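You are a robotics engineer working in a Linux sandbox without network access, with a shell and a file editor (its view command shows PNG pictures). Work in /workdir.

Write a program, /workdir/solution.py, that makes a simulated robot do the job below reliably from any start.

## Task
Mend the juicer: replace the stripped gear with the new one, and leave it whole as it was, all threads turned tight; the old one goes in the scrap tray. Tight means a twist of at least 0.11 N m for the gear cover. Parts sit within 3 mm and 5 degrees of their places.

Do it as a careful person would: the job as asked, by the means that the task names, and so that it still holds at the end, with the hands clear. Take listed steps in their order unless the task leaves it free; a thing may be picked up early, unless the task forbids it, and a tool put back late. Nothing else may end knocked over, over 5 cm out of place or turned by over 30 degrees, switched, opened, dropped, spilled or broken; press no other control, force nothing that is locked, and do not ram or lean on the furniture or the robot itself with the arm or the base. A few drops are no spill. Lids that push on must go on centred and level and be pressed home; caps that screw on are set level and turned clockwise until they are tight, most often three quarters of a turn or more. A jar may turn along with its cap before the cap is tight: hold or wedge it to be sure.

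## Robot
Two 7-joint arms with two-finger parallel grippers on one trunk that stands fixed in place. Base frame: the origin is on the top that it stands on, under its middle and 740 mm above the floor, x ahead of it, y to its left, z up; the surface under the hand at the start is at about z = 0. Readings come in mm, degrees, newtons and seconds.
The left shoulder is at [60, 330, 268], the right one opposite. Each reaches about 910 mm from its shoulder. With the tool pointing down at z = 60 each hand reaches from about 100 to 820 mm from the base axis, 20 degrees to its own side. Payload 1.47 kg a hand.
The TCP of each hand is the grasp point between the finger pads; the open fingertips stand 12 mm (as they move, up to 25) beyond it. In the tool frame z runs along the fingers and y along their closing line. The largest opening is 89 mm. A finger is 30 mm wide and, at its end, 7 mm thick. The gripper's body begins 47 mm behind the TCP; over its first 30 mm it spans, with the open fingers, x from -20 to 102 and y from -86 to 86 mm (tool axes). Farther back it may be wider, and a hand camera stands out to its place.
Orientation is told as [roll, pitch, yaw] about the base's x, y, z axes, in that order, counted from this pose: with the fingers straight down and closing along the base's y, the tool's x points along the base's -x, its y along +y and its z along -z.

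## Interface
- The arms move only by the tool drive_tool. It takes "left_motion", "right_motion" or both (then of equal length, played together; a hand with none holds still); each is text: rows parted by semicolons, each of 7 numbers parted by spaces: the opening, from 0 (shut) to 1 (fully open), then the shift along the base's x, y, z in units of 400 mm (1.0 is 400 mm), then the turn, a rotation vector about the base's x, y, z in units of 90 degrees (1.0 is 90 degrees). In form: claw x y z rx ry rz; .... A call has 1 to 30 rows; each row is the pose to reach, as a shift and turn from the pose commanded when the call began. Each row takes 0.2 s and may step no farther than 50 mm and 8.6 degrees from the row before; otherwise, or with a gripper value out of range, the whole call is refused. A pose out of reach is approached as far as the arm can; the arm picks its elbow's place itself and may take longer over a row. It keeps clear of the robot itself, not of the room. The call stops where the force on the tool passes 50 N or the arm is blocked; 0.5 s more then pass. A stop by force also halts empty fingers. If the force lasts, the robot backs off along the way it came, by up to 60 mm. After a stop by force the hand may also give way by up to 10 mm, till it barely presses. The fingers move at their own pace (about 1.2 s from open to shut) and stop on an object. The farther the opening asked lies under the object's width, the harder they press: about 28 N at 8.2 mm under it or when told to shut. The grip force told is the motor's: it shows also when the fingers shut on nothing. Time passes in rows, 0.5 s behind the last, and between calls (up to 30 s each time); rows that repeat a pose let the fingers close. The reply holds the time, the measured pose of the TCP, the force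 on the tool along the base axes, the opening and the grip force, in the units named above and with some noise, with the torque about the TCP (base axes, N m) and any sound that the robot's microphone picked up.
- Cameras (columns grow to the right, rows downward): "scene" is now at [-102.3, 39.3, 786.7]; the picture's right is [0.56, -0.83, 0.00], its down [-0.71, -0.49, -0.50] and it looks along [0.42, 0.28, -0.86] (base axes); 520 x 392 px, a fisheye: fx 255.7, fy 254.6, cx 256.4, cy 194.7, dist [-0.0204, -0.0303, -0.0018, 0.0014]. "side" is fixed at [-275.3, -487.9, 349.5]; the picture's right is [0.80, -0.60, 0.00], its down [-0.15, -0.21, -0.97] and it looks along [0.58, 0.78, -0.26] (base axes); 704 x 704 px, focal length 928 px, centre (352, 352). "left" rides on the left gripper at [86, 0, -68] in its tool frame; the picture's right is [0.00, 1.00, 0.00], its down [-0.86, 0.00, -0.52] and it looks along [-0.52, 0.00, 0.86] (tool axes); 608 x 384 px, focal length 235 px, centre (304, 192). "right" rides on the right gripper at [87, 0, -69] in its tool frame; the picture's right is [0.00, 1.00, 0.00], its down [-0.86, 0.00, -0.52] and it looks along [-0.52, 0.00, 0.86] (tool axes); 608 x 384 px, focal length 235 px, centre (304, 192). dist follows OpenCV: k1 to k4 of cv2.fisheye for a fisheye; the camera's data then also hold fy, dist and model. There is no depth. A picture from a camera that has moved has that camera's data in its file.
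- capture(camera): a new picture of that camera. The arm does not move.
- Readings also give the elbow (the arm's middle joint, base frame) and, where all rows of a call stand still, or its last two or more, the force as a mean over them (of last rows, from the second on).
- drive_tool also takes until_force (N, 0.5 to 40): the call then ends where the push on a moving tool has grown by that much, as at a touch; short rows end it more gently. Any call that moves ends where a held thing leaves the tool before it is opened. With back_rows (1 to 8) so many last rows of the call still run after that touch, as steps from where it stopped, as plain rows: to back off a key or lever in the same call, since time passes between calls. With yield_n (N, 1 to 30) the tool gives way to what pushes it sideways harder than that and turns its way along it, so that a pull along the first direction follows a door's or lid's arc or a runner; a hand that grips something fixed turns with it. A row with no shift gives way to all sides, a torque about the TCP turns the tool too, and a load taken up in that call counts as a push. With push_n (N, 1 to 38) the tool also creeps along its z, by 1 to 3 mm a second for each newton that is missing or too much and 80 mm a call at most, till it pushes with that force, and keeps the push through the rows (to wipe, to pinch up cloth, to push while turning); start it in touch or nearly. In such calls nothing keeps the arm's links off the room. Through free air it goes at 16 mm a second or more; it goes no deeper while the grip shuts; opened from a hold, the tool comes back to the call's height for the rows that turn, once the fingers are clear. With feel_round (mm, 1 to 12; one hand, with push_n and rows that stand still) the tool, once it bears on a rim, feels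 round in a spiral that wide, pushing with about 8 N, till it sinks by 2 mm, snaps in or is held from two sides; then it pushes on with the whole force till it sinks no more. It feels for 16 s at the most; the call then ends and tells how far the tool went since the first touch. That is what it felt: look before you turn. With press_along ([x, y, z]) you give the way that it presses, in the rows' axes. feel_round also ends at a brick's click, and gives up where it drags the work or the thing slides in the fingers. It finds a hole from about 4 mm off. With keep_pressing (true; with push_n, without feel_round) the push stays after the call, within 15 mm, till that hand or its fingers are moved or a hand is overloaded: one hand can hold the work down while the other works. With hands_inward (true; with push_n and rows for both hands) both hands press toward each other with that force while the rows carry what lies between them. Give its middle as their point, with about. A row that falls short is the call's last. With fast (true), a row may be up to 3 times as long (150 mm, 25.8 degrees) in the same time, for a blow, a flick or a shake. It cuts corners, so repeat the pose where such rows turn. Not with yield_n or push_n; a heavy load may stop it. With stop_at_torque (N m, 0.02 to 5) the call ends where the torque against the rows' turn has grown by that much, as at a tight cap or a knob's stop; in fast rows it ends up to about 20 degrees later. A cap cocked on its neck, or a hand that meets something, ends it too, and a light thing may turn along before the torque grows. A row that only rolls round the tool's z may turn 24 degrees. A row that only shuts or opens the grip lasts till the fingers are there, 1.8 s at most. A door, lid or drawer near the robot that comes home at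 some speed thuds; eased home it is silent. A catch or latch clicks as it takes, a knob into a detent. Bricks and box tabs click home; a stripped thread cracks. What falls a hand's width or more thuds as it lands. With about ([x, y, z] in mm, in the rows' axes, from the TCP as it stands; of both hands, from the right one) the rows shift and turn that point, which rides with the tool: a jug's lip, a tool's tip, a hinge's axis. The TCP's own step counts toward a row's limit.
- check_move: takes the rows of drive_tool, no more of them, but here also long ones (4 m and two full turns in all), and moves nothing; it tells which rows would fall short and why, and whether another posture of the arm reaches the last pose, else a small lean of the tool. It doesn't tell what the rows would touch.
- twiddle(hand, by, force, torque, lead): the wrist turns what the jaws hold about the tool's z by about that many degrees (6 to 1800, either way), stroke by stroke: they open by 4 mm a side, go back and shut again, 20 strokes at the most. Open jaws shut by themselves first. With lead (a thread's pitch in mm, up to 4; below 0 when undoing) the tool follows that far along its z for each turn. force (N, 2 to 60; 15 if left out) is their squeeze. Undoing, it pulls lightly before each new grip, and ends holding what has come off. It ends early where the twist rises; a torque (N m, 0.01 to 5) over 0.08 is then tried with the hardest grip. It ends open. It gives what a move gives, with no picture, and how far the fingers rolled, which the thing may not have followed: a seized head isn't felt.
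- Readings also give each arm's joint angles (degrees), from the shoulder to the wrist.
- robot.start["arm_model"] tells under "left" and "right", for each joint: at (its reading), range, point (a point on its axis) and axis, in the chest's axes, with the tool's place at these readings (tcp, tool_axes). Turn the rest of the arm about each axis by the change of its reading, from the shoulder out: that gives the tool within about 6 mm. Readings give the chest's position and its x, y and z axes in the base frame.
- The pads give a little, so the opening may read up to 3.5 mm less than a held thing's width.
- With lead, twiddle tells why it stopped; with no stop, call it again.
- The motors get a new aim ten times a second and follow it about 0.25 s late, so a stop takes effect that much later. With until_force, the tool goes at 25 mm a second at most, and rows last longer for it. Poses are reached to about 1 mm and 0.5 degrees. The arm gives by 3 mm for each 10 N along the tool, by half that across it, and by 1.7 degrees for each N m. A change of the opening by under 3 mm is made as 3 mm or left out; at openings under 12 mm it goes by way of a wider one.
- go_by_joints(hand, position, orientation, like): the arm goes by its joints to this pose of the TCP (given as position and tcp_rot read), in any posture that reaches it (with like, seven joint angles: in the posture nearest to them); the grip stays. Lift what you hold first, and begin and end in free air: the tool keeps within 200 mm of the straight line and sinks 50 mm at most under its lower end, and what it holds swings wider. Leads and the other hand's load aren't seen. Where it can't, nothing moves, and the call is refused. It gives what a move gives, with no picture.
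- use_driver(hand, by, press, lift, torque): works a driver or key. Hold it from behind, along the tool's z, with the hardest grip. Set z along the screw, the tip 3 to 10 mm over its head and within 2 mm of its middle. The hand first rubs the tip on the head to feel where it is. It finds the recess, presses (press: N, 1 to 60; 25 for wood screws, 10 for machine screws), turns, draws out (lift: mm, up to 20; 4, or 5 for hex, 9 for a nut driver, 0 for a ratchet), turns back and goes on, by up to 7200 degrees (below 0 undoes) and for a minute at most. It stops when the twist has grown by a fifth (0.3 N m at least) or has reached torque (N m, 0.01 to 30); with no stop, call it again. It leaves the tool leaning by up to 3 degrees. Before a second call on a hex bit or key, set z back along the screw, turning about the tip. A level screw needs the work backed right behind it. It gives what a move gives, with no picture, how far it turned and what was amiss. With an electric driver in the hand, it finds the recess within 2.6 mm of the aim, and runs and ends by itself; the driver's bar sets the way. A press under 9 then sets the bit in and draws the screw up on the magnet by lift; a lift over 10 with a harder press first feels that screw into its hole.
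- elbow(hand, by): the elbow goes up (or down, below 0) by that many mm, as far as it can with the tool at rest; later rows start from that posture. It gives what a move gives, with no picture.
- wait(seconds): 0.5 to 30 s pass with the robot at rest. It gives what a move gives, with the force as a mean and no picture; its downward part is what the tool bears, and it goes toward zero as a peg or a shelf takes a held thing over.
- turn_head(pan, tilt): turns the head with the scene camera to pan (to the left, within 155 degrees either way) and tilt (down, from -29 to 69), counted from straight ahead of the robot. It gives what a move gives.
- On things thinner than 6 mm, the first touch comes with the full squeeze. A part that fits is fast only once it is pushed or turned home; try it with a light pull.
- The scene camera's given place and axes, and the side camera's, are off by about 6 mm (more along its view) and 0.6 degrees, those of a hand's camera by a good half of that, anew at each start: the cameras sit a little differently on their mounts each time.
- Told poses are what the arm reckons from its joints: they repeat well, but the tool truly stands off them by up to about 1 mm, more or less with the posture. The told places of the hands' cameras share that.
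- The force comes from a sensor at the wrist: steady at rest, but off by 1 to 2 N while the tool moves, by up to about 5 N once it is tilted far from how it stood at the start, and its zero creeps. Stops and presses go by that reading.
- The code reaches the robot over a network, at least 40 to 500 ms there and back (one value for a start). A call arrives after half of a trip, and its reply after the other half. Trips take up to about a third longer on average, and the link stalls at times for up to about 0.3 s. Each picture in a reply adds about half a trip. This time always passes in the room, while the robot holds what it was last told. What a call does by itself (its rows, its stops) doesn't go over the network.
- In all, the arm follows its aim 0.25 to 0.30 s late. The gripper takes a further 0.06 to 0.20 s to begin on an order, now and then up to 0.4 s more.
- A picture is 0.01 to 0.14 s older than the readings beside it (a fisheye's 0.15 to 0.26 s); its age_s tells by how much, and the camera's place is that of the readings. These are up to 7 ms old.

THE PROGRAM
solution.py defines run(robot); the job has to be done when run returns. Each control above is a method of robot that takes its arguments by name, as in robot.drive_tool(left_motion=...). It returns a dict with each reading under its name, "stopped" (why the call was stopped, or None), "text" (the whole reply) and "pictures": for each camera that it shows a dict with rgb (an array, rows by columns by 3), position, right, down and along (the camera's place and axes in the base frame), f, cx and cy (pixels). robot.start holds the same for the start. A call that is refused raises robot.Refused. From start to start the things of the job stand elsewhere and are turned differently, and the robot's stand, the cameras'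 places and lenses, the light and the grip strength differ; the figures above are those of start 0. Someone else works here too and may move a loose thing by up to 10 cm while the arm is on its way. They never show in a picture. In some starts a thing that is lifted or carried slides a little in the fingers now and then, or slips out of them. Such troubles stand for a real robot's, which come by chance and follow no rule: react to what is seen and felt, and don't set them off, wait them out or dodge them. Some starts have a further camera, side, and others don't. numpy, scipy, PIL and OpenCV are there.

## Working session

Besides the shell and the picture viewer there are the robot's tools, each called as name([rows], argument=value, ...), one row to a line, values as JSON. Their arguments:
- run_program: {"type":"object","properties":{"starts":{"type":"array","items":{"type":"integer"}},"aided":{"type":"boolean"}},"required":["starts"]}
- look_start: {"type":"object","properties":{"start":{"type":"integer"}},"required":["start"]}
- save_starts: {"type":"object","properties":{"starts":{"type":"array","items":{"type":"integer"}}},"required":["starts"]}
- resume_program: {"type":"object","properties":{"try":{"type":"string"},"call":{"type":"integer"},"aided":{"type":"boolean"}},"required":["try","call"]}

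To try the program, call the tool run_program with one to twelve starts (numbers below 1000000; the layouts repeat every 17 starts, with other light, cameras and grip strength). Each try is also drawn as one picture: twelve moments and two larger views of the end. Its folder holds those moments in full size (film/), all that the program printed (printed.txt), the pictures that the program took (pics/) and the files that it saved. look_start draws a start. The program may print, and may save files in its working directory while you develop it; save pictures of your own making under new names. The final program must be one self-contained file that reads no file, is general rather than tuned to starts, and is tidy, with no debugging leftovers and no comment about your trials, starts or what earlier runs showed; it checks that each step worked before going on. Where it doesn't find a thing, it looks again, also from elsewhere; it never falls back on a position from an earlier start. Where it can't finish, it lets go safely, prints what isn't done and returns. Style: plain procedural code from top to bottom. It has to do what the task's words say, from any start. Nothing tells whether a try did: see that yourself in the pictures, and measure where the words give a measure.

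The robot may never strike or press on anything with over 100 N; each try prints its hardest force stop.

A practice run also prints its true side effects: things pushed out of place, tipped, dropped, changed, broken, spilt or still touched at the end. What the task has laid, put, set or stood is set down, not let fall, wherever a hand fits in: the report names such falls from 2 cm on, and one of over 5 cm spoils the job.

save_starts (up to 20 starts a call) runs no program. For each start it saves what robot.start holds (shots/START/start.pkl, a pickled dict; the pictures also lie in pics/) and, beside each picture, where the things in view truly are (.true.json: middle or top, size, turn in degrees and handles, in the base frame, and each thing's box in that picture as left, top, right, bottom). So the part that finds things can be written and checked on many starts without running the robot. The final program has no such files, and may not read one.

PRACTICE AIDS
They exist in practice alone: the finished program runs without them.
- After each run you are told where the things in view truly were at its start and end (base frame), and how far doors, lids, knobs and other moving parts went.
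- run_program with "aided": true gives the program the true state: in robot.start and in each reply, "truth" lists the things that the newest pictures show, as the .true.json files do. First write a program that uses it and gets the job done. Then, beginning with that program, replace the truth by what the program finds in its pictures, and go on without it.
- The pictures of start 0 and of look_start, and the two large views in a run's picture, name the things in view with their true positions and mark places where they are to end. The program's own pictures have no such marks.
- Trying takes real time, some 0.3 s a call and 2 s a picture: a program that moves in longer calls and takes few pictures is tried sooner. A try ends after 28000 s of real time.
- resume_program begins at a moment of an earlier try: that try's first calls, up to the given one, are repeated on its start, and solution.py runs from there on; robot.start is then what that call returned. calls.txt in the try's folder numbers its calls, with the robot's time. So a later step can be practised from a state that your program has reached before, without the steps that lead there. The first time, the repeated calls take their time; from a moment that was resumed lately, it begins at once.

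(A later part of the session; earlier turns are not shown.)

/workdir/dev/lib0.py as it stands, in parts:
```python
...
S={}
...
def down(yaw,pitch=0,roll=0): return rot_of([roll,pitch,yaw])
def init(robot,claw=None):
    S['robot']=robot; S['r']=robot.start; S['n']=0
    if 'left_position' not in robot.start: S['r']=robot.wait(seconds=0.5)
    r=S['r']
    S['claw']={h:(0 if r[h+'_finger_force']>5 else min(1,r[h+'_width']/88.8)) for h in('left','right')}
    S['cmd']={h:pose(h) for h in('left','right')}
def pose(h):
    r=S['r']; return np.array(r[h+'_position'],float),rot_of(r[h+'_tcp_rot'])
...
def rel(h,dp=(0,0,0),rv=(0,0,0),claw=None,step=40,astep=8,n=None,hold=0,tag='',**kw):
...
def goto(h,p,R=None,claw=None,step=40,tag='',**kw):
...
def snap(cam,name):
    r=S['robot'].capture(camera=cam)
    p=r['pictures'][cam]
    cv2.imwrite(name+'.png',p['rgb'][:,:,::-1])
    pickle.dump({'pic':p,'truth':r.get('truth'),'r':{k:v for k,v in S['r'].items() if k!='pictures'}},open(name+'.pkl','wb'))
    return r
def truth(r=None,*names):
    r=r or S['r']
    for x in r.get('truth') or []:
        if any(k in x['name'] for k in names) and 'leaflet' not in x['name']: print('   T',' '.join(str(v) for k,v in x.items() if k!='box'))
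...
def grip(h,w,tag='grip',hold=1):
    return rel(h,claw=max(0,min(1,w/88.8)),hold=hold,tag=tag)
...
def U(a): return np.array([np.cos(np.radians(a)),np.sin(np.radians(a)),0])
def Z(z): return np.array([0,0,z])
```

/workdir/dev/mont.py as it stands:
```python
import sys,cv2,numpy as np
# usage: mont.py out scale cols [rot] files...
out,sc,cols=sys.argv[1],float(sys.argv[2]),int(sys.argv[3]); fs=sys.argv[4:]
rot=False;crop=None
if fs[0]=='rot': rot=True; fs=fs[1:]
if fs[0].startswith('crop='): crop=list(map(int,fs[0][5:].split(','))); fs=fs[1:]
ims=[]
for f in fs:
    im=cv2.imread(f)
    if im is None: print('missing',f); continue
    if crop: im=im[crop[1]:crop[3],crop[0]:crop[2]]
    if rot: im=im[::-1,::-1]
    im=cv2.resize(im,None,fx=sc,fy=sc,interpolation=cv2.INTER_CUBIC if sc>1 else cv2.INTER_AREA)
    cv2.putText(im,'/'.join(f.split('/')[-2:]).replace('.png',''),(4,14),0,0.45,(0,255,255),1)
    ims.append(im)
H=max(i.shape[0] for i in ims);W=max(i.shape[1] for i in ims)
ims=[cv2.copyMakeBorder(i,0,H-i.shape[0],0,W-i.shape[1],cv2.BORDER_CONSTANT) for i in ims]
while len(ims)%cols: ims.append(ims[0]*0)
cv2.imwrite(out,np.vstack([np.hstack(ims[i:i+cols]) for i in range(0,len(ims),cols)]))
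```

View /workdir/pics/a.png

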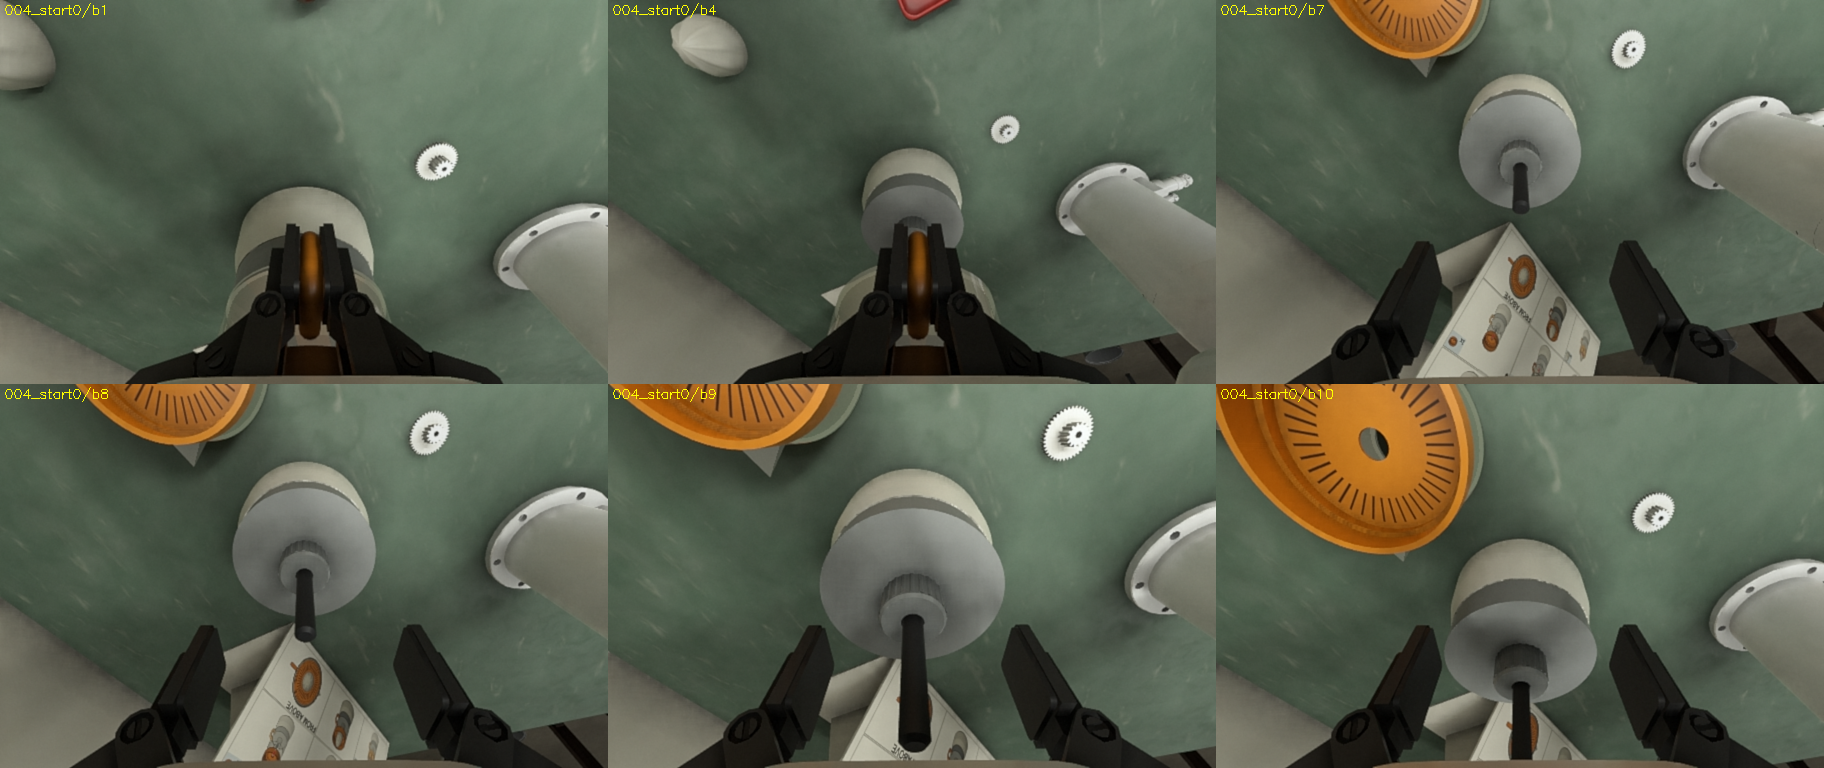

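View /workdir/pics/b.png

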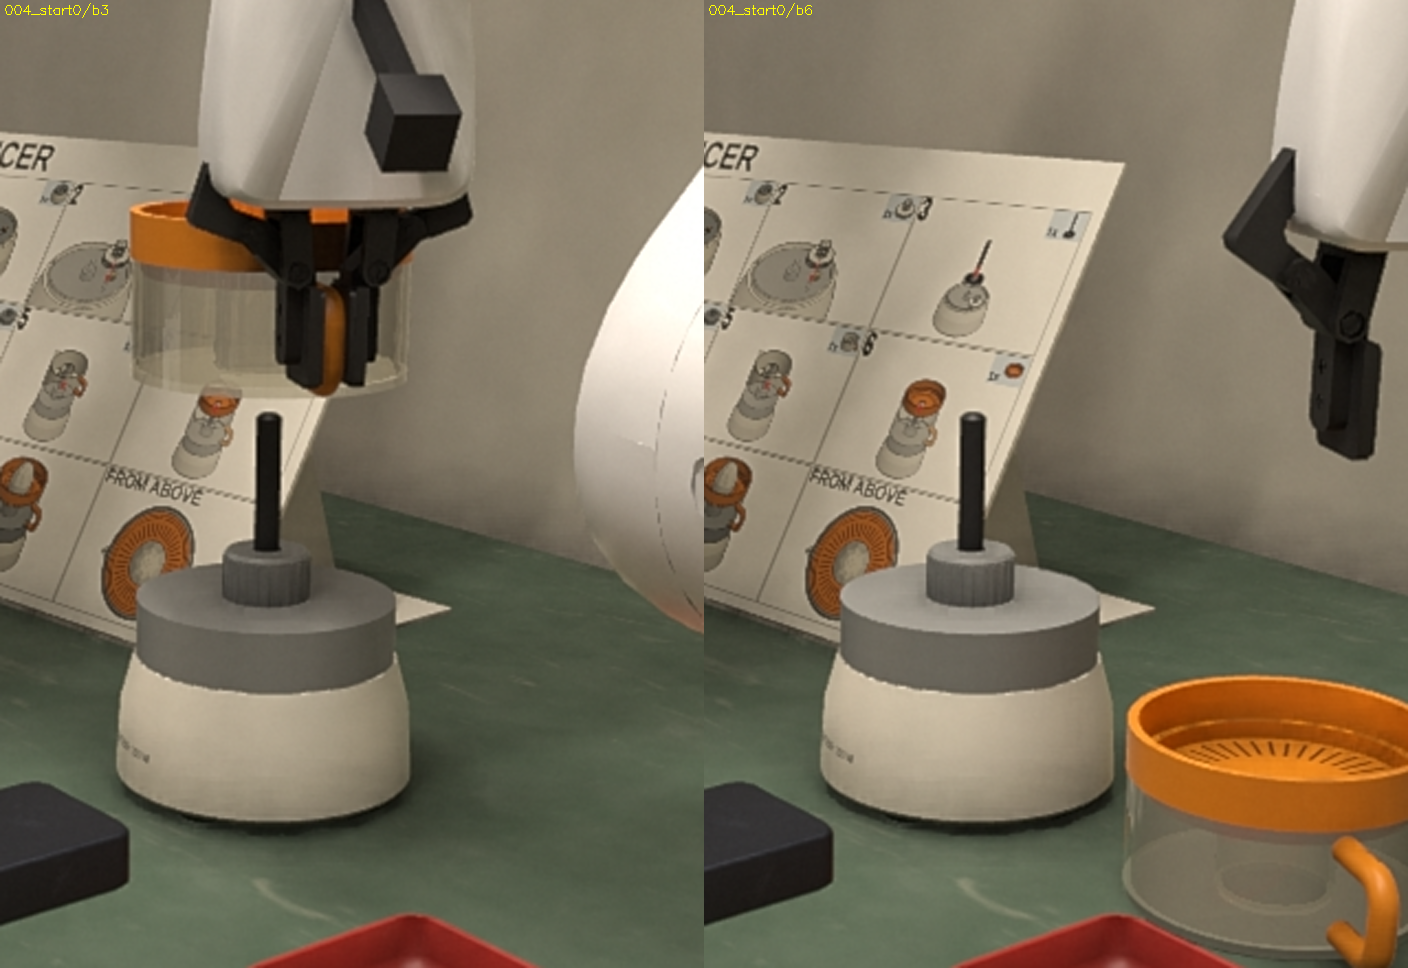

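```bash
cd /workdir; cat > dev/e4.py <<'EOF'
def run(robot):
    init(robot)
    h='right'
    C=np.array([310,192,0.])
    goto(h,C+Z(140),down(65),claw=0.6)
    goto(h,C+Z(140),down(-60),hold=1)
    rel(h,[0,0,-24],step=2,until_force=3)
    snap('side','c0')
    z=pose(h)[0][2]
    goto(h,C+Z(z+1.5),hold=1)
    grip(h,0)
    truth(snap(h,'c1'),'cover','base')
    snap('side','c2')
    for i in range(8):
        rel(h,[0,0,0.0 if i==0 else 0.17],[0,0,3 if i<2 else 20],astep=5,hold=2,tag='turn')
        truth(S['r'],'cover','base')
    truth(snap(h,'c3'),'cover','base')
EOF
cat dev/lib0.py dev/e4.py > solution.py; tail -3 runs/004_start0/calls.txt
```

```text
53 54.5 s capture
54 55.6 s drive_tool
55 55.6 s capture
```

resume_program(try="004_start0", call=52, aided=true)

```text
start 0: the program ran to its end; ended at 79 s after 17 calls; force stops 0; side effects: press cover is still touched; picture: runs/005_start0/film.png
truly, at the start (base frame, mm): juicer base middle [310.0, 192.0, 40.0], turned -115.0 degrees; new gear middle [165.0, 159.0, 10.0], turned -47.0 degrees; juice jug middle [306.0, 182.0, 115.0], turned -115.0 degrees; strainer middle [310.0, 192.0, 147.0], turned -115.0 degrees; juicing cone middle [310.0, 192.0, 165.0], turned -115.0 degrees; gear cover middle [310.0, 192.0, 87.0], turned -115.0 degrees; press scrap top [185.0, -50.0, 4.0], turned -90.0 degrees; juicer leaflet middle [464.0, 534.0, 133.0], turned -85.0 degrees; scrap tray middle [185.0, -50.0, 13.0], turned -90.0 degrees; ring gear middle [220.0, -200.0, 29.0], turned -90.0 degrees
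truly, at the end (base frame, mm): juicer base middle [311.0, 193.0, 40.0], turned -114.0 degrees; new gear middle [165.0, 159.0, 10.0], turned -47.0 degrees; drive gear middle [311.0, 193.0, 122.0], turned -114.0 degrees; juice jug middle [324.0, 11.0, 26.0], turned -115.0 degrees; strainer middle [330.0, 22.0, 58.0], turned -115.0 degrees; juicing cone middle [420.0, -59.0, 26.0], turned -116.0 degrees; gear cover middle [311.0, 193.0, 88.0], turned 11.0 degrees; press scrap top [185.0, -50.0, 4.0], turned -90.0 degrees; scrap tray middle [185.0, -50.0, 13.0], turned -90.0 degrees; juicer leaflet middle [464.0, 534.0, 133.0], turned -85.0 degrees; ring gear middle [220.0, -200.0, 29.0], turned -90.0 degrees
80.0] -115.0 0 [0.0, 81.0]
   T gear cover [310.0, 192.0, 87.0] [118.0, 118.0, 49.0] -115.0 0 [62.0, 111.0]
turn t 65.7 r [310.8, 191.9, 127.9] [0.0, -0.4, -57.3] F [-0.5, -0.4, 0.1] M [0.06, -0.04, -0.2] w 38.7 27.7 J7 -35.6
   T juicer base [310.0, 192.0, 40.0] [136.0, 136.0, 80.0] -115.0 0 [0.0, 81.0]
   T gear cover [310.0, 192.0, 87.0] [118.0, 118.0, 49.0] -113.0 0 [62.0, 111.0]
turn t 67.7 r [310.8, 191.9, 127.9] [0.0, -0.3, -54.4] F [-0.3, 0.2, -0.5] M [0.06, -0.04, -0.18] w 38.7 28.2 J7 -38.3
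   T juicer base [310.0, 192.0, 40.0] [136.0, 136.0, 80.0] -115.0 0 [0.0, 81.0]
   T gear cover [310.0, 192.0, 87.0] [118.0, 118.0, 49.0] -110.0 0 [62.0, 111.0]
turn t 69.5 r [310.6, 191.7, 128.1] [0.0, -0.4, -34.0] F [-0.4, 0.4, -2.9] M [0.05, -0.03, -0.03] w 38.7 28.0 J7 -57.2
   T juicer base [310.0, 192.0, 40.0] [136.0, 136.0, 80.0] -115.0 0 [0.0, 81.0]
   T gear cover [310.0, 192.0, 87.0] [118.0, 118.0, 49.0] -90.0 0 [62.0, 111.0]
turn t 71.3 r [310.5, 191.6, 128.2] [0.0, -0.3, -14.0] F [-0.6, 0.2, -2.9] M [0.03, -0.05, 0.01] w 38.7 27.8 J7 -75.7
   T juicer base [310.0, 192.0, 40.0] [136.0, 136.0, 80.0] -115.0 0 [0.0, 81.0]
   T gear cover [310.0, 192.0, 87.0] [118.0, 118.0, 49.0] -70.0 0 [63.0, 112.0]
turn t 73.1 r [310.6, 191.6, 128.4] [-0.1, -0.4, 6.0] F [-0.3, -3.0, -2.4] M [0.06, -0.07, -0.03] w 38.7 28.0 J7 -93.8
   T juicer base [310.0, 192.0, 40.0] [136.0, 136.0, 80.0] -115.0 0 [0.0, 81.0]
   T gear cover [310.0, 192.0, 87.0] [118.0, 118.0, 49.0] -49.0 0 [63.0, 112.0]
turn t 74.9 r [311.1, 191.6, 128.5] [-0.1, -0.3, 26.0] F [0.5, -3.2, -2.8] M [0.09, 0.02, -0.01] w 38.7 28.0 J7 -112.6
   T juicer base [311.0, 192.0, 40.0] [136.0, 136.0, 80.0] -115.0 0 [0.0, 81.0]
   T gear cover [311.0, 192.0, 87.0] [118.0, 118.0, 49.0] -29.0 0 [63.0, 112.0]
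turn t 76.7 r [311.4, 191.7, 128.7] [-0.2, -0.3, 45.7] F [2.2, -0.8, -3.2] M [0.03, -0.08, -0.03] w 38.7 28.0 J7 -131.2
   T juicer base [311.0, 192.0, 40.0] [136.0, 136.0, 80.0] -114.0 0 [0.0, 81.0]
   T gear cover [311.0, 192.0, 88.0] [118.0, 118.0, 49.0] -10.0 0 [63.0, 112.0]
turn t 78.5 r [311.2, 192.1, 129.0] [-0.2, -0.3, 66.0] F [1.1, -2.6, -3.0] M [0.03, -0.04, -0.02] w 38.7 28.3 J7 -150.0
   T juicer base [311.0, 193.0, 40.0] [136.0, 136.0, 80.0] -114.0 0 [0.0, 81.0]
   T gear cover [311.0, 193.0, 88.0] [118.0, 118.0, 49.0] 11.0 0 [63.0, 113.0]
   T juicer base [311.0, 193.0, 40.0] [136.0, 136.0, 80.0] -114.0 0 [0.0, 81.0]
   T gear cover [311.0, 193.0, 88.0] [118.0, 118.0, 49.0] 11.0 0 [63.0, 113.0]
```

```bash
cd /workdir; R=runs/005_start0; head -8 $R/printed.txt | cut -c1-200;  python3 dev/mont.py pics/a.png 1 2 $R/c1.png $R/c3.png; python3 dev/mont.py pics/b.png 3 2 crop=320,220,520,480 $R/c0.png $R/c2.png
```

```text
 t 55.3 r [309.8, 192.0, 140.1] [0.0, -0.4, 65.0] F [0.0, -0.8, 0.5] M [0.12, 0.0, 0.0] w 53.6 0.0 J7 -149.4
 t 59.3 r [310.3, 192.3, 140.2] [0.1, -0.4, -60.0] F [-0.3, -0.3, 0.4] M [0.04, -0.05, 0.0] w 53.6 0.0 J7 -33.6
 t 61.6 r [310.8, 191.9, 126.8] [0.0, -0.4, -59.9] F [-0.1, -0.3, 0.6] M [0.04, -0.01, 0.0] w 53.6 0.0 J7 -33.2
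   >> ["stopped in row 9 (right hand): the force on the tool changed by as much as was asked; the commanded pose now lies on the row's line, as far along as the tool got"]
 t 62.7 r [310.8, 192.0, 127.8] [0.0, -0.4, -59.9] F [-0.2, -0.5, 0.0] M [0.06, -0.03, 0.0] w 53.6 0.0 J7 -33.2
grip t 64.3 r [310.8, 191.9, 127.9] [0.0, -0.4, -60.0] F [-0.6, -0.6, 0.3] M [0.03, -0.05, -0.01] w 38.7 28.0 J7 -33.2
   T juicer base [310.0, 192.0, 40.0] [136.0, 136.0, 80.0] -115.0 0 [0.0, 81.0]
   T gear cover [310.0, 192.0, 87.0] [118.0, 118.0, 49.0] -115.0 0 [62.0, 111.0]
```

View /workdir/pics/a.png

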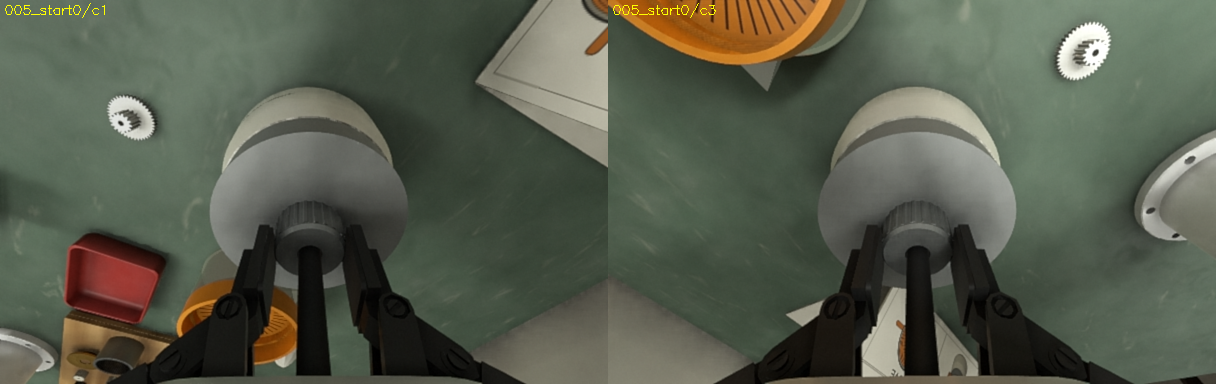

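View /workdir/pics/b.png

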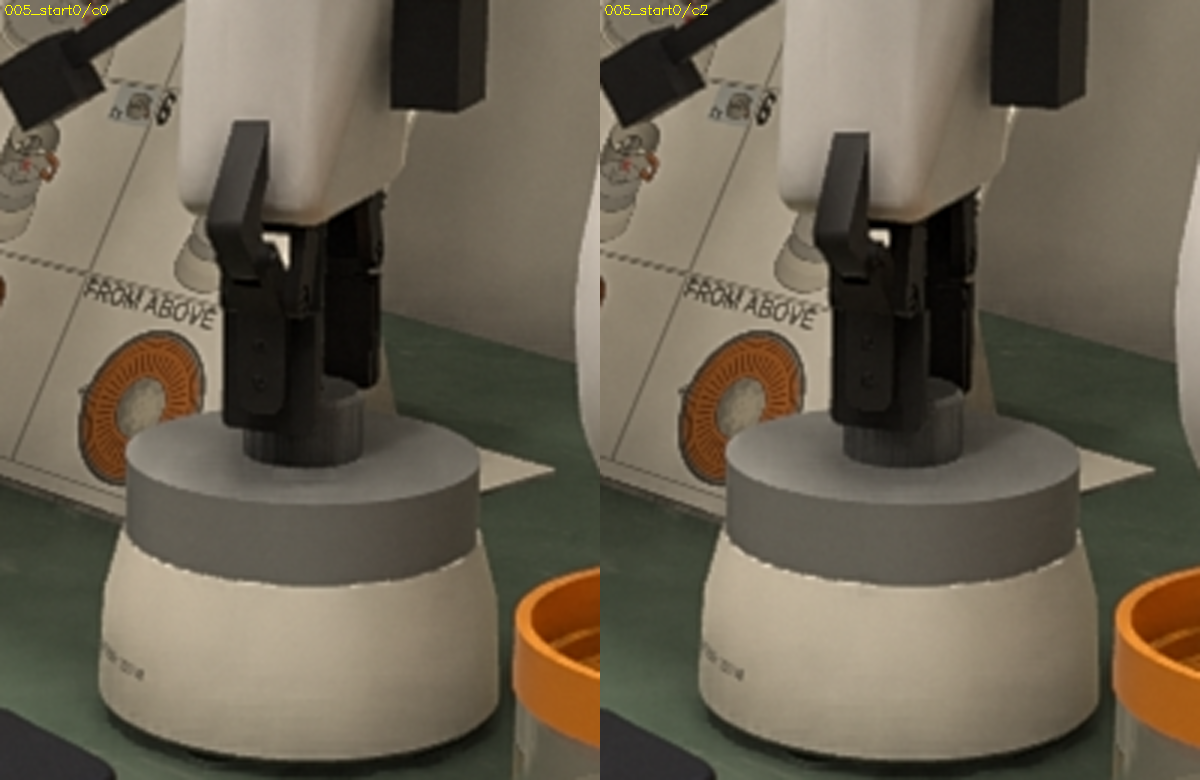

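```bash
cd /workdir; cat > dev/e5.py <<'EOF'
def run(robot):
    init(robot)
    h='right'
    C=np.array([310.8,192.4,0.])
    free=False
    z=127.8
    for k in range(5):
        grip(h,52)
        goto(h,C+Z(z),down(-50))
        goto(h,C+Z(z),down(-110),hold=1)
        grip(h,0)
        for i in range(4):
            rel(h,[0,0,0.375],[0,0,45],astep=15,hold=2,tag='turn')
            truth(S['r'],'cover')
            r=rel(h,[0,0,3],step=1,hold=2,until_force=3,tag='pull')
            truth(S['r'],'cover','base')
            if not r['stopped'] and r['right_force'][2]>-2: free=True;break
            goto(h,C+Z(z+0.375*(i+1)))
        if free: break
    snap(h,'d0')
    rel(h,[0,0,20],step=4,hold=2,until_force=5)
    truth(snap('side','d1'),'cover','base','gear')
    rel(h,[0,0,100],step=10,hold=2)
    truth(snap('side','d2'),'cover','base','gear')
    snap(h,'d3')
EOF
cat dev/lib0.py dev/e5.py > solution.py; tail -3 runs/005_start0/calls.txt
```

```text
67 76.7 s drive_tool
68 78.5 s drive_tool
69 78.5 s capture
```

resume_program(try="005_start0", call=69, aided=true)

```text
start 0: the program ran to its end; ended at 149 s after 47 calls; force stops 0; side effects: press cover is still touched; picture: runs/006_start0/film.png
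truly, at the start (base frame, mm): juicer base middle [310.0, 192.0, 40.0], turned -115.0 degrees; new gear middle [165.0, 159.0, 10.0], turned -47.0 degrees; juice jug middle [306.0, 182.0, 115.0], turned -115.0 degrees; strainer middle [310.0, 192.0, 147.0], turned -115.0 degrees; juicing cone middle [310.0, 192.0, 165.0], turned -115.0 degrees; gear cover middle [310.0, 192.0, 87.0], turned -115.0 degrees; press scrap top [185.0, -50.0, 4.0], turned -90.0 degrees; juicer leaflet middle [464.0, 534.0, 133.0], turned -85.0 degrees; scrap tray middle [185.0, -50.0, 13.0], turned -90.0 degrees; ring gear middle [220.0, -200.0, 29.0], turned -90.0 degrees
truly, at the end (base frame, mm): juicer base middle [311.0, 193.0, 40.0], turned -114.0 degrees; new gear middle [165.0, 159.0, 10.0], turned -47.0 degrees; drive gear middle [311.0, 193.0, 122.0], turned -114.0 degrees; juice jug middle [324.0, 11.0, 26.0], turned -115.0 degrees; strainer middle [330.0, 22.0, 58.0], turned -115.0 degrees; juicing cone middle [420.0, -59.0, 26.0], turned -116.0 degrees; gear cover middle [311.0, 193.0, 214.0], turned 100.0 degrees; stripped gear middle [297.0, 162.0, 72.0], turned -114.0 degrees; press scrap top [185.0, -50.0, 4.0], turned -90.0 degrees; juicer leaflet middle [464.0, 534.0, 133.0], turned -85.0 degrees; scrap tray middle [185.0, -50.0, 13.0], turned -90.0 degrees
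 -0.1, -0.01] w 52.0 0.1 J7 9.8
grip t 136.6 r [311.7, 191.8, 128.1] [0.0, -0.2, -110.1] F [-0.6, -0.5, 0.1] M [0.04, -0.09, -0.01] w 38.7 28.3 J7 9.7
turn t 138.2 r [312.0, 191.8, 128.4] [-0.1, -0.2, -65.2] F [-0.1, 0.0, 0.7] M [0.01, -0.08, 0.01] w 38.7 28.1 J7 -31.7
   T gear cover [311.0, 193.0, 91.0] [118.0, 118.0, 49.0] 55.0 0 [67.0, 116.0]
pull t 139.3 r [312.0, 191.8, 128.4] [-0.1, -0.2, -65.2] F [-0.2, -0.5, 0.2] M [0.04, -0.05, 0.01] w 38.7 27.7 J7 -31.7
   >> ["stopped in row 3 (right hand): the force on the tool changed by as much as was asked; the commanded pose now lies on the row's line, as far along as the tool got"]
   T juicer base [311.0, 193.0, 40.0] [136.0, 136.0, 80.0] -114.0 0 [0.0, 81.0]
   T gear cover [311.0, 193.0, 91.0] [118.0, 118.0, 49.0] 55.0 0 [67.0, 116.0]
 t 140.2 r [312.0, 191.8, 128.4] [-0.1, -0.2, -65.3] F [-0.2, -0.2, 0.2] M [0.02, -0.06, 0.0] w 38.7 27.8 J7 -31.7
turn t 141.8 r [312.0, 191.8, 128.5] [-0.1, -0.2, -20.2] F [-0.6, -0.5, 0.0] M [0.01, -0.09, 0.0] w 38.7 27.7 J7 -73.1
   T gear cover [311.0, 192.0, 91.0] [118.0, 118.0, 49.0] 100.0 0 [67.0, 116.0]
pull t 143.3 r [312.1, 191.8, 131.0] [0.0, -0.3, -20.3] F [-0.3, -0.3, -0.6] M [0.04, -0.04, -0.01] w 38.7 28.2 J7 -73.2
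   T juicer base [311.0, 193.0, 40.0] [136.0, 136.0, 80.0] -114.0 0 [0.0, 81.0]
   T gear cover [311.0, 192.0, 94.0] [118.0, 118.0, 49.0] 100.0 0 [69.0, 118.0]
 t 145.4 r [311.8, 192.0, 151.9] [0.0, -0.3, -20.3] F [-0.2, 0.0, -0.6] M [-0.01, -0.04, -0.02] w 38.7 28.1 J7 -74.1
   T juicer base [311.0, 193.0, 40.0] [136.0, 136.0, 80.0] -114.0 0 [0.0, 81.0]
   T new gear [165.0, 159.0, 10.0] [33.0, 33.0, 19.0] -47.0 0 [0.0, 19.0]
   T drive gear [311.0, 193.0, 122.0] [53.0, 53.0, 104.0] -114.0 0 [70.0, 174.0]
   T gear cover [311.0, 193.0, 115.0] [118.0, 118.0, 49.0] 100.0 0 [90.0, 139.0]
   T stripped gear [297.0, 162.0, 72.0] [33.0, 33.0, 19.0] -114.0 0 [62.0, 81.0]
   T ring gear [220.0, -200.0, 29.0] [53.0, 53.0, 29.0] -90.0 0 [14.0, 43.0]
 t 148.6 r [311.9, 192.0, 251.0] [0.0, -0.3, -20.3] F [-0.7, -0.3, -0.7] M [0.04, -0.1, -0.01] w 38.7 27.7 J7 -77.9
   T juicer base [311.0, 193.0, 40.0] [136.0, 136.0, 80.0] -114.0 0 [0.0, 81.0]
   T new gear [165.0, 159.0, 10.0] [33.0, 33.0, 19.0] -47.0 0 [0.0, 19.0]
   T drive gear [311.0, 193.0, 122.0] [53.0, 53.0, 104.0] -114.0 0 [70.0, 174.0]
   T gear cover [311.0, 193.0, 214.0] [118.0, 118.0, 49.0] 100.0 0 [189.0, 238.0]
   T stripped gear [297.0, 162.0, 72.0] [33.0, 33.0, 19.0] -114.0 0 [62.0, 81.0]
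```

```bash
cd /workdir; R=runs/006_start0; grep -v -e 'base' -e '>>' $R/printed.txt | grep -e turn -e pull -e cover | cut -c1-130 | awk '{print}' | head -60;  python3 dev/mont.py pics/a.png 1.3 2 $R/d0.png $R/d3.png; python3 dev/mont.py pics/b.png 3 2 crop=320,180,520,480 $R/d1.png $R/d2.png
```

```text
turn t 90.5 r [311.5, 192.5, 129.0] [0.3, 0.0, -65.1] F [3.3, -0.4, 0.1] M [-0.05, 0.03, -0.02] w 38.7 26.5 J7 -28.6
   T gear cover [311.0, 193.0, 88.0] [118.0, 118.0, 49.0] 55.0 0 [64.0, 113.0]
pull t 91.7 r [311.6, 192.5, 129.0] [0.3, 0.0, -65.1] F [1.5, -0.1, -0.1] M [-0.06, 0.02, -0.01] w 38.7 27.7 J7 -28.7
   T gear cover [311.0, 193.0, 88.0] [118.0, 118.0, 49.0] 55.0 0 [64.0, 113.0]
turn t 94.1 r [311.6, 192.5, 129.2] [0.2, -0.3, -20.0] F [2.3, -0.8, 2.0] M [-0.04, -0.11, -0.03] w 38.7 27.3 J7 -70.4
   T gear cover [311.0, 193.0, 88.0] [118.0, 118.0, 49.0] 100.0 0 [64.0, 113.0]
pull t 95.3 r [311.7, 192.4, 129.2] [0.2, -0.2, -19.9] F [0.7, 0.3, 0.2] M [-0.04, -0.11, 0.01] w 38.7 27.3 J7 -70.6
   T gear cover [311.0, 193.0, 88.0] [118.0, 118.0, 49.0] 101.0 0 [64.0, 113.0]
turn t 97.7 r [311.6, 192.3, 129.6] [0.1, -0.3, 24.8] F [2.5, -1.7, 0.2] M [0.17, -0.05, -0.03] w 38.7 27.4 J7 -112.4
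   T gear cover [311.0, 193.0, 89.0] [118.0, 118.0, 49.0] 145.0 0 [64.0, 113.0]
pull t 99.1 r [311.6, 192.3, 129.6] [0.1, -0.3, 24.9] F [1.0, -1.2, 0.2] M [0.12, -0.02, -0.02] w 38.7 27.7 J7 -112.5
   T gear cover [311.0, 193.0, 89.0] [118.0, 118.0, 49.0] 145.0 0 [64.0, 113.0]
turn t 101.5 r [311.6, 191.9, 130.0] [0.1, -0.2, 69.8] F [-0.1, 0.2, 0.7] M [-0.03, -0.1, 0.01] w 38.7 26.9 J7 -155.0
   T gear cover [311.0, 193.0, 89.0] [118.0, 118.0, 49.0] -170.0 0 [65.0, 114.0]
pull t 102.8 r [311.6, 191.9, 130.0] [0.1, -0.2, 69.7] F [-0.3, -0.1, 0.0] M [-0.02, -0.07, 0.0] w 38.7 27.3 J7 -154.9
   T gear cover [311.0, 193.0, 89.0] [118.0, 118.0, 49.0] -170.0 0 [65.0, 114.0]
turn t 114.4 r [311.8, 192.0, 128.4] [0.1, -0.5, -65.1] F [0.5, -0.1, 0.4] M [0.01, 0.0, 0.02] w 38.7 27.3 J7 -30.0
   T gear cover [311.0, 193.0, 90.0] [118.0, 118.0, 49.0] -125.0 0 [65.0, 114.0]
pull t 115.5 r [311.8, 192.0, 128.4] [0.1, -0.5, -65.2] F [0.0, -0.3, 0.1] M [0.02, -0.02, 0.01] w 38.7 27.0 J7 -29.9
   T gear cover [311.0, 193.0, 90.0] [118.0, 118.0, 49.0] -125.0 0 [65.0, 114.0]
turn t 118.0 r [312.3, 192.3, 128.5] [0.0, -0.3, -20.2] F [-0.4, 0.5, 0.1] M [-0.06, -0.07, 0.01] w 38.7 27.4 J7 -71.6
   T gear cover [311.0, 193.0, 90.0] [118.0, 118.0, 49.0] -80.0 0 [65.0, 114.0]
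pull t 119.2 r [312.3, 192.3, 128.5] [0.0, -0.3, -20.3] F [-0.5, -0.1, -0.1] M [-0.02, -0.05, 0.01] w 38.7 26.6 J7 -71.5
   T gear cover [311.0, 193.0, 90.0] [118.0, 118.0, 49.0] -80.0 0 [65.0, 114.0]
turn t 121.5 r [312.2, 192.6, 128.8] [0.0, -0.5, 24.9] F [1.2, 2.8, -0.9] M [0.0, -0.03, -0.03] w 38.7 27.4 J7 -113.4
   T gear cover [311.0, 193.0, 90.0] [118.0, 118.0, 49.0] -35.0 0 [66.0, 115.0]
pull t 122.8 r [312.2, 192.6, 128.8] [0.0, -0.5, 25.1] F [-0.2, 0.5, 0.0] M [-0.04, -0.07, 0.01] w 38.7 27.4 J7 -113.5
   T gear cover [311.0, 193.0, 90.0] [118.0, 118.0, 49.0] -35.0 0 [66.0, 115.0]
turn t 125.2 r [311.8, 192.5, 129.1] [0.0, -0.5, 69.7] F [1.4, 1.9, 0.1] M [0.09, -0.09, -0.03] w 38.7 27.4 J7 -155.5
   T gear cover [311.0, 193.0, 91.0] [118.0, 118.0, 49.0] 10.0 0 [66.0, 115.0]
pull t 126.4 r [311.8, 192.6, 129.1] [0.0, -0.4, 69.6] F [-0.3, -0.7, -0.2] M [0.08, -0.11, 0.01] w 38.7 27.2 J7 -155.5
   T gear cover [311.0, 193.0, 91.0] [118.0, 118.0, 49.0] 10.0 0 [66.0, 115.0]
turn t 138.2 r [312.0, 191.8, 128.4] [-0.1, -0.2, -65.2] F [-0.1, 0.0, 0.7] M [0.01, -0.08, 0.01] w 38.7 28.1 J7 -31.7
   T gear cover [311.0, 193.0, 91.0] [118.0, 118.0, 49.0] 55.0 0 [67.0, 116.0]
pull t 139.3 r [312.0, 191.8, 128.4] [-0.1, -0.2, -65.2] F [-0.2, -0.5, 0.2] M [0.04, -0.05, 0.01] w 38.7 27.7 J7 -31.7
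   T gear cover [311.0, 193.0, 91.0] [118.0, 118.0, 49.0] 55.0 0 [67.0, 116.0]
turn t 141.8 r [312.0, 191.8, 128.5] [-0.1, -0.2, -20.2] F [-0.6, -0.5, 0.0] M [0.01, -0.09, 0.0] w 38.7 27.7 J7 -73.1
   T gear cover [311.0, 192.0, 91.0] [118.0, 118.0, 49.0] 100.0 0 [67.0, 116.0]
pull t 143.3 r [312.1, 191.8, 131.0] [0.0, -0.3, -20.3] F [-0.3, -0.3, -0.6] M [0.04, -0.04, -0.01] w 38.7 28.2 J7 -73.2
   T gear cover [311.0, 192.0, 94.0] [118.0, 118.0, 49.0] 100.0 0 [69.0, 118.0]
   T gear cover [311.0, 193.0, 115.0] [118.0, 118.0, 49.0] 100.0 0 [90.0, 139.0]
   T gear cover [311.0, 193.0, 214.0] [118.0, 118.0, 49.0] 100.0 0 [189.0, 238.0]
```

View /workdir/pics/b.png

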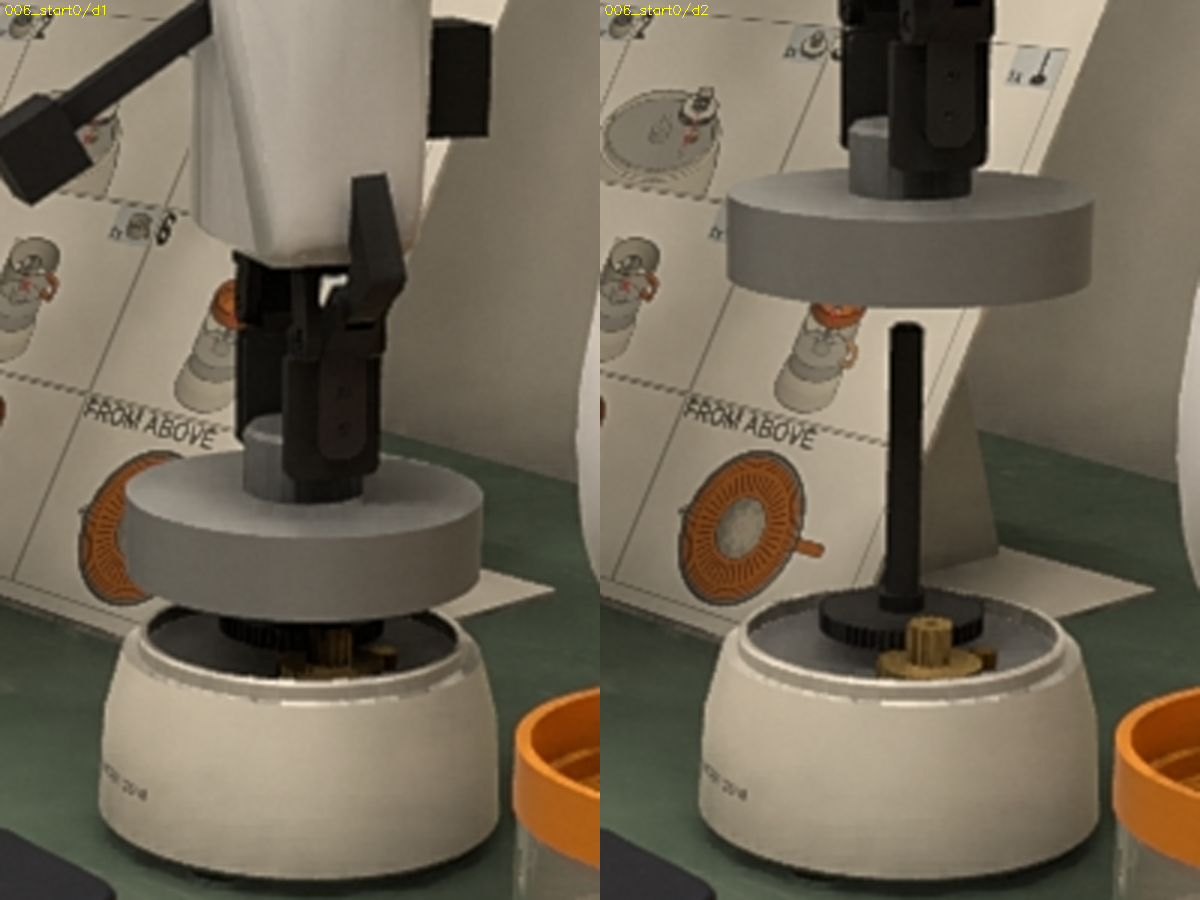

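```bash
cd /workdir; cat > dev/e6.py <<'EOF'
def run(robot):
    init(robot)
    h='right'
    C=np.array([311,192.7,0.])
    goto(h,[455,80,251],down(20))
    goto(h,[455,80,75],down(20))
    rel(h,[0,0,-25],step=3,until_force=3)
    grip(h,60)
    rel(h,[0,0,20],hold=1)
    truth(snap(h,'e0'),'cover')
    rel(h,[0,0,160])
    goto(h,C+Z(220),down(66),claw=1)
    truth(snap(h,'e1'),'gear','base')
    goto(h,C+Z(150),down(66),claw=1,hold=1)
    snap(h,'e2')
    goto(h,C+Z(135),down(-24),hold=1)
    snap(h,'e3')
    goto(h,C+Z(165),down(66),claw=0.4,hold=1)
    grip(h,0)
    snap(h,'e4')
    for i in range(4):
        rel(h,[0,0,4],hold=2,tag='lift')
    truth(snap('side','e5'),'gear')
    rel(h,[0,0,30],hold=2,tag='lift')
    truth(snap('side','e6'),'gear')
    snap(h,'e7')
    goto(h,[400,290,215],down(66))
    snap(h,'e8')
    truth(snap('side','e9'),'gear')
    goto(h,[230,80,215],down(66))
    goto(h,[230,80,105],down(66))
    rel(h,[0,0,-25],step=3,until_force=3)
    grip(h,40)
    rel(h,[0,0,100])
    truth(snap('side','e10'),'gear')
    goto(h,C+Z(150),down(66),claw=1,hold=1)
    snap(h,'e11')
    G=C+U(-114)*34
    goto(h,G+Z(100),down(66),claw=1,hold=1)
    truth(snap(h,'e12'),'gear')
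    goto(h,G+Z(100),down(-24),claw=1,hold=1)
    truth(snap(h,'e13'),'gear')
EOF
cat dev/lib0.py dev/e6.py > solution.py; tail -1 runs/006_start0/calls.txt
```

```text
116 148.7 s capture
```

resume_program(try="006_start0", call=116, aided=true)

```text
start 0: the program ran to its end; ended at 192 s after 39 calls; force stops 0; side effects: none; picture: runs/007_start0/film.png
truly, at the start (base frame, mm): juicer base middle [310.0, 192.0, 40.0], turned -115.0 degrees; new gear middle [165.0, 159.0, 10.0], turned -47.0 degrees; juice jug middle [306.0, 182.0, 115.0], turned -115.0 degrees; strainer middle [310.0, 192.0, 147.0], turned -115.0 degrees; juicing cone middle [310.0, 192.0, 165.0], turned -115.0 degrees; gear cover middle [310.0, 192.0, 87.0], turned -115.0 degrees; press scrap top [185.0, -50.0, 4.0], turned -90.0 degrees; juicer leaflet middle [464.0, 534.0, 133.0], turned -85.0 degrees; scrap tray middle [185.0, -50.0, 13.0], turned -90.0 degrees; ring gear middle [220.0, -200.0, 29.0], turned -90.0 degrees
truly, at the end (base frame, mm): juicer base middle [311.0, 193.0, 40.0], turned -114.0 degrees; new gear middle [165.0, 159.0, 10.0], turned -47.0 degrees; drive gear middle [230.0, 81.0, 52.0], turned -114.0 degrees; juice jug middle [324.0, 11.0, 26.0], turned -115.0 degrees; strainer middle [330.0, 22.0, 58.0], turned -115.0 degrees; juicing cone middle [420.0, -59.0, 26.0], turned -116.0 degrees; gear cover middle [454.0, 81.0, 25.0], turned 140.0 degrees; stripped gear middle [297.0, 162.0, 72.0], turned -114.0 degrees; press scrap top [185.0, -50.0, 4.0], turned -90.0 degrees; scrap tray middle [185.0, -50.0, 13.0], turned -90.0 degrees; juicer leaflet middle [464.0, 534.0, 133.0], turned -85.0 degrees; ring gear middle [220.0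, -200.0, 29.0], turned -90.0 degrees; planet carrier middle [265.0, -260.0, 23.0], turned -90.0 degrees; wear plate middle [175.0, -260.0, 23.0], turned -90.0 degrees
0 [118.0, 222.0]
   T gear cover [454.0, 81.0, 25.0] [118.0, 118.0, 49.0] 140.0 0 [0.0, 49.0]
   T stripped gear [297.0, 162.0, 72.0] [33.0, 33.0, 19.0] -114.0 0 [62.0, 81.0]
 t 180.1 r [230.3, 79.1, 215.0] [0.1, -0.3, 66.0] F [-0.1, 0.2, -0.9] M [-0.05, -0.01, -0.01] w 12.0 27.8 J7 -142.0
 t 181.3 r [229.8, 79.6, 105.3] [0.1, -0.2, 66.0] F [-0.3, -0.7, -0.4] M [0.1, -0.04, 0.0] w 12.0 28.0 J7 -137.4
 t 183.0 r [230.7, 80.2, 95.9] [0.1, -0.2, 66.0] F [-0.5, -0.8, 0.4] M [0.12, -0.13, 0.0] w 12.0 27.9 J7 -137.0
   >> ["stopped in row 5 (right hand): the force on the tool changed by as much as was asked; the commanded pose now lies on the row's line, as far along as the tool got"]
grip t 184.6 r [230.7, 80.2, 95.8] [0.1, -0.2, 66.0] F [-0.8, -0.9, 0.0] M [0.13, -0.12, -0.01] w 39.6 0.0 J7 -137.0
 t 185.8 r [230.1, 79.8, 196.2] [0.1, -0.3, 66.0] F [-0.5, -0.5, -0.5] M [0.06, -0.07, -0.02] w 39.6 0.0 J7 -141.5
   T new gear [165.0, 159.0, 10.0] [33.0, 33.0, 19.0] -47.0 0 [0.0, 19.0]
   T drive gear [230.0, 81.0, 52.0] [53.0, 53.0, 104.0] -114.0 0 [0.0, 104.0]
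   T gear cover [454.0, 81.0, 25.0] [118.0, 118.0, 49.0] 140.0 0 [0.0, 49.0]
   T stripped gear [297.0, 162.0, 72.0] [33.0, 33.0, 19.0] -114.0 0 [62.0, 81.0]
   T ring gear [220.0, -200.0, 29.0] [53.0, 53.0, 29.0] -90.0 0 [14.0, 43.0]
   T gear board [220.0, -290.0, 12.0] [170.0, 250.0, 24.0] 0.0 0 [0.0, 24.0]
 t 187.5 r [311.2, 192.4, 149.2] [0.1, 0.2, 66.3] F [-0.5, -0.5, 0.3] M [0.07, -0.08, -0.01] w 88.8 0.0 J7 -150.0
 t 188.8 r [297.2, 161.1, 99.7] [0.1, 0.1, 66.3] F [-0.5, -0.5, 0.1] M [0.06, -0.07, -0.01] w 88.8 0.1 J7 -146.2
   T new gear [165.0, 159.0, 10.0] [33.0, 33.0, 19.0] -47.0 0 [0.0, 19.0]
   T drive gear [230.0, 81.0, 52.0] [53.0, 53.0, 104.0] -114.0 0 [0.0, 104.0]
   T gear cover [454.0, 81.0, 25.0] [118.0, 118.0, 49.0] 140.0 0 [0.0, 49.0]
   T stripped gear [297.0, 162.0, 72.0] [33.0, 33.0, 19.0] -114.0 0 [62.0, 81.0]
   T ring gear [220.0, -200.0, 29.0] [53.0, 53.0, 29.0] -90.0 0 [14.0, 43.0]
 t 192.1 r [298.0, 161.8, 99.7] [-0.1, -0.1, -23.6] F [-0.5, -0.6, 0.1] M [0.09, -0.09, -0.01] w 88.8 0.1 J7 -62.4
   T new gear [165.0, 159.0, 10.0] [33.0, 33.0, 19.0] -47.0 0 [0.0, 19.0]
   T drive gear [230.0, 81.0, 52.0] [53.0, 53.0, 104.0] -114.0 0 [0.0, 104.0]
   T gear cover [454.0, 81.0, 25.0] [118.0, 118.0, 49.0] 140.0 0 [0.0, 49.0]
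   T stripped gear [297.0, 162.0, 72.0] [33.0, 33.0, 19.0] -114.0 0 [62.0, 81.0]
   T ring gear [220.0, -200.0, 29.0] [53.0, 53.0, 29.0] -90.0 0 [14.0, 43.0]
```

```bash
cd /workdir; R=runs/007_start0; grep -v -e '   T' -e '>>' $R/printed.txt | head -18| cut -c1-130;  python3 dev/mont.py pics/a.png 1.7 3 crop=130,40,480,384 $R/e0.png $R/e1.png $R/e2.png $R/e4.png $R/e7.png $R/e8.png $R/e11.png $R/e12.png $R/e13.png
```

```text
 t 150.6 r [454.5, 80.0, 252.2] [0.1, -0.1, 20.2] F [-0.6, 0.8, -0.3] M [-0.12, -0.08, -0.01] w 38.7 28.1 J7 -133.4
 t 152.2 r [455.0, 80.6, 75.2] [0.1, -0.1, 20.0] F [-0.8, 0.0, -0.5] M [-0.01, -0.12, -0.01] w 38.7 27.8 J7 -125.7
 t 154.1 r [455.1, 80.8, 61.5] [0.0, -0.1, 20.0] F [-0.4, 0.0, 0.3] M [0.06, -0.07, 0.0] w 38.7 27.9 J7 -125.1
grip t 155.5 r [455.1, 80.8, 61.5] [0.0, -0.1, 20.0] F [-0.6, -0.1, 0.1] M [0.01, -0.08, -0.01] w 60.1 0.1 J7 -125.1
 t 156.7 r [454.4, 79.8, 81.6] [0.0, -0.1, 20.0] F [-0.7, -0.3, 0.6] M [0.03, -0.12, -0.03] w 60.1 0.0 J7 -126.1
 t 158.2 r [455.0, 79.9, 241.1] [0.1, -0.2, 20.0] F [-0.6, -0.7, -0.6] M [0.09, -0.09, -0.01] w 60.1 0.1 J7 -133.2
 t 160.1 r [310.4, 193.5, 220.5] [0.3, -0.3, 66.2] F [-0.9, -0.5, -0.3] M [0.07, -0.14, -0.01] w 88.8 0.1 J7 -156.8
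 t 161.4 r [311.3, 192.4, 150.1] [0.2, -0.1, 66.1] F [-0.1, -0.4, 0.2] M [0.04, -0.02, -0.01] w 88.8 0.2 J7 -154.3
 t 164.7 r [311.2, 192.7, 135.3] [0.2, 0.0, -23.9] F [-0.5, -0.3, 0.0] M [0.04, -0.08, -0.01] w 88.8 0.0 J7 -70.7
 t 168.0 r [311.3, 192.6, 165.4] [0.2, -0.2, 65.9] F [-0.9, -0.5, -0.2] M [0.06, -0.13, -0.01] w 36.0 0.0 J7 -154.5
grip t 169.8 r [311.3, 192.5, 165.3] [0.2, -0.2, 65.8] F [-0.5, -0.8, -0.1] M [0.08, -0.14, -0.01] w 12.0 28.0 J7 -154.5
lift t 171.1 r [311.4, 192.4, 169.3] [0.2, -0.2, 65.8] F [-0.3, -0.7, -0.7] M [0.07, -0.1, -0.02] w 12.0 28.0 J7 -154.7
lift t 172.3 r [311.6, 192.4, 173.0] [0.2, -0.2, 65.8] F [-0.3, -0.6, -0.3] M [0.07, -0.08, -0.01] w 12.0 28.3 J7 -154.8
lift t 173.5 r [311.3, 192.4, 177.1] [0.2, -0.2, 65.8] F [-0.3, -0.5, -0.5] M [0.06, -0.05, -0.02] w 12.0 28.1 J7 -155.0
lift t 174.7 r [311.0, 192.3, 181.0] [0.2, -0.2, 65.8] F [-0.4, -0.6, -0.9] M [0.08, -0.07, -0.02] w 12.0 27.9 J7 -155.1
lift t 176.0 r [311.3, 193.0, 211.7] [0.2, -0.2, 65.8] F [-0.6, -0.3, -0.5] M [0.04, -0.08, -0.01] w 12.0 27.8 J7 -156.4
 t 177.8 r [391.6, 280.9, 214.1] [0.2, -0.2, 65.8] F [-0.6, -0.5, -0.6] M [0.06, -0.09, -0.01] w 12.0 27.7 J7 -175.4
 t 180.1 r [230.3, 79.1, 215.0] [0.1, -0.3, 66.0] F [-0.1, 0.2, -0.9] M [-0.05, -0.01, -0.01] w 12.0 27.8 J7 -142.0
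```

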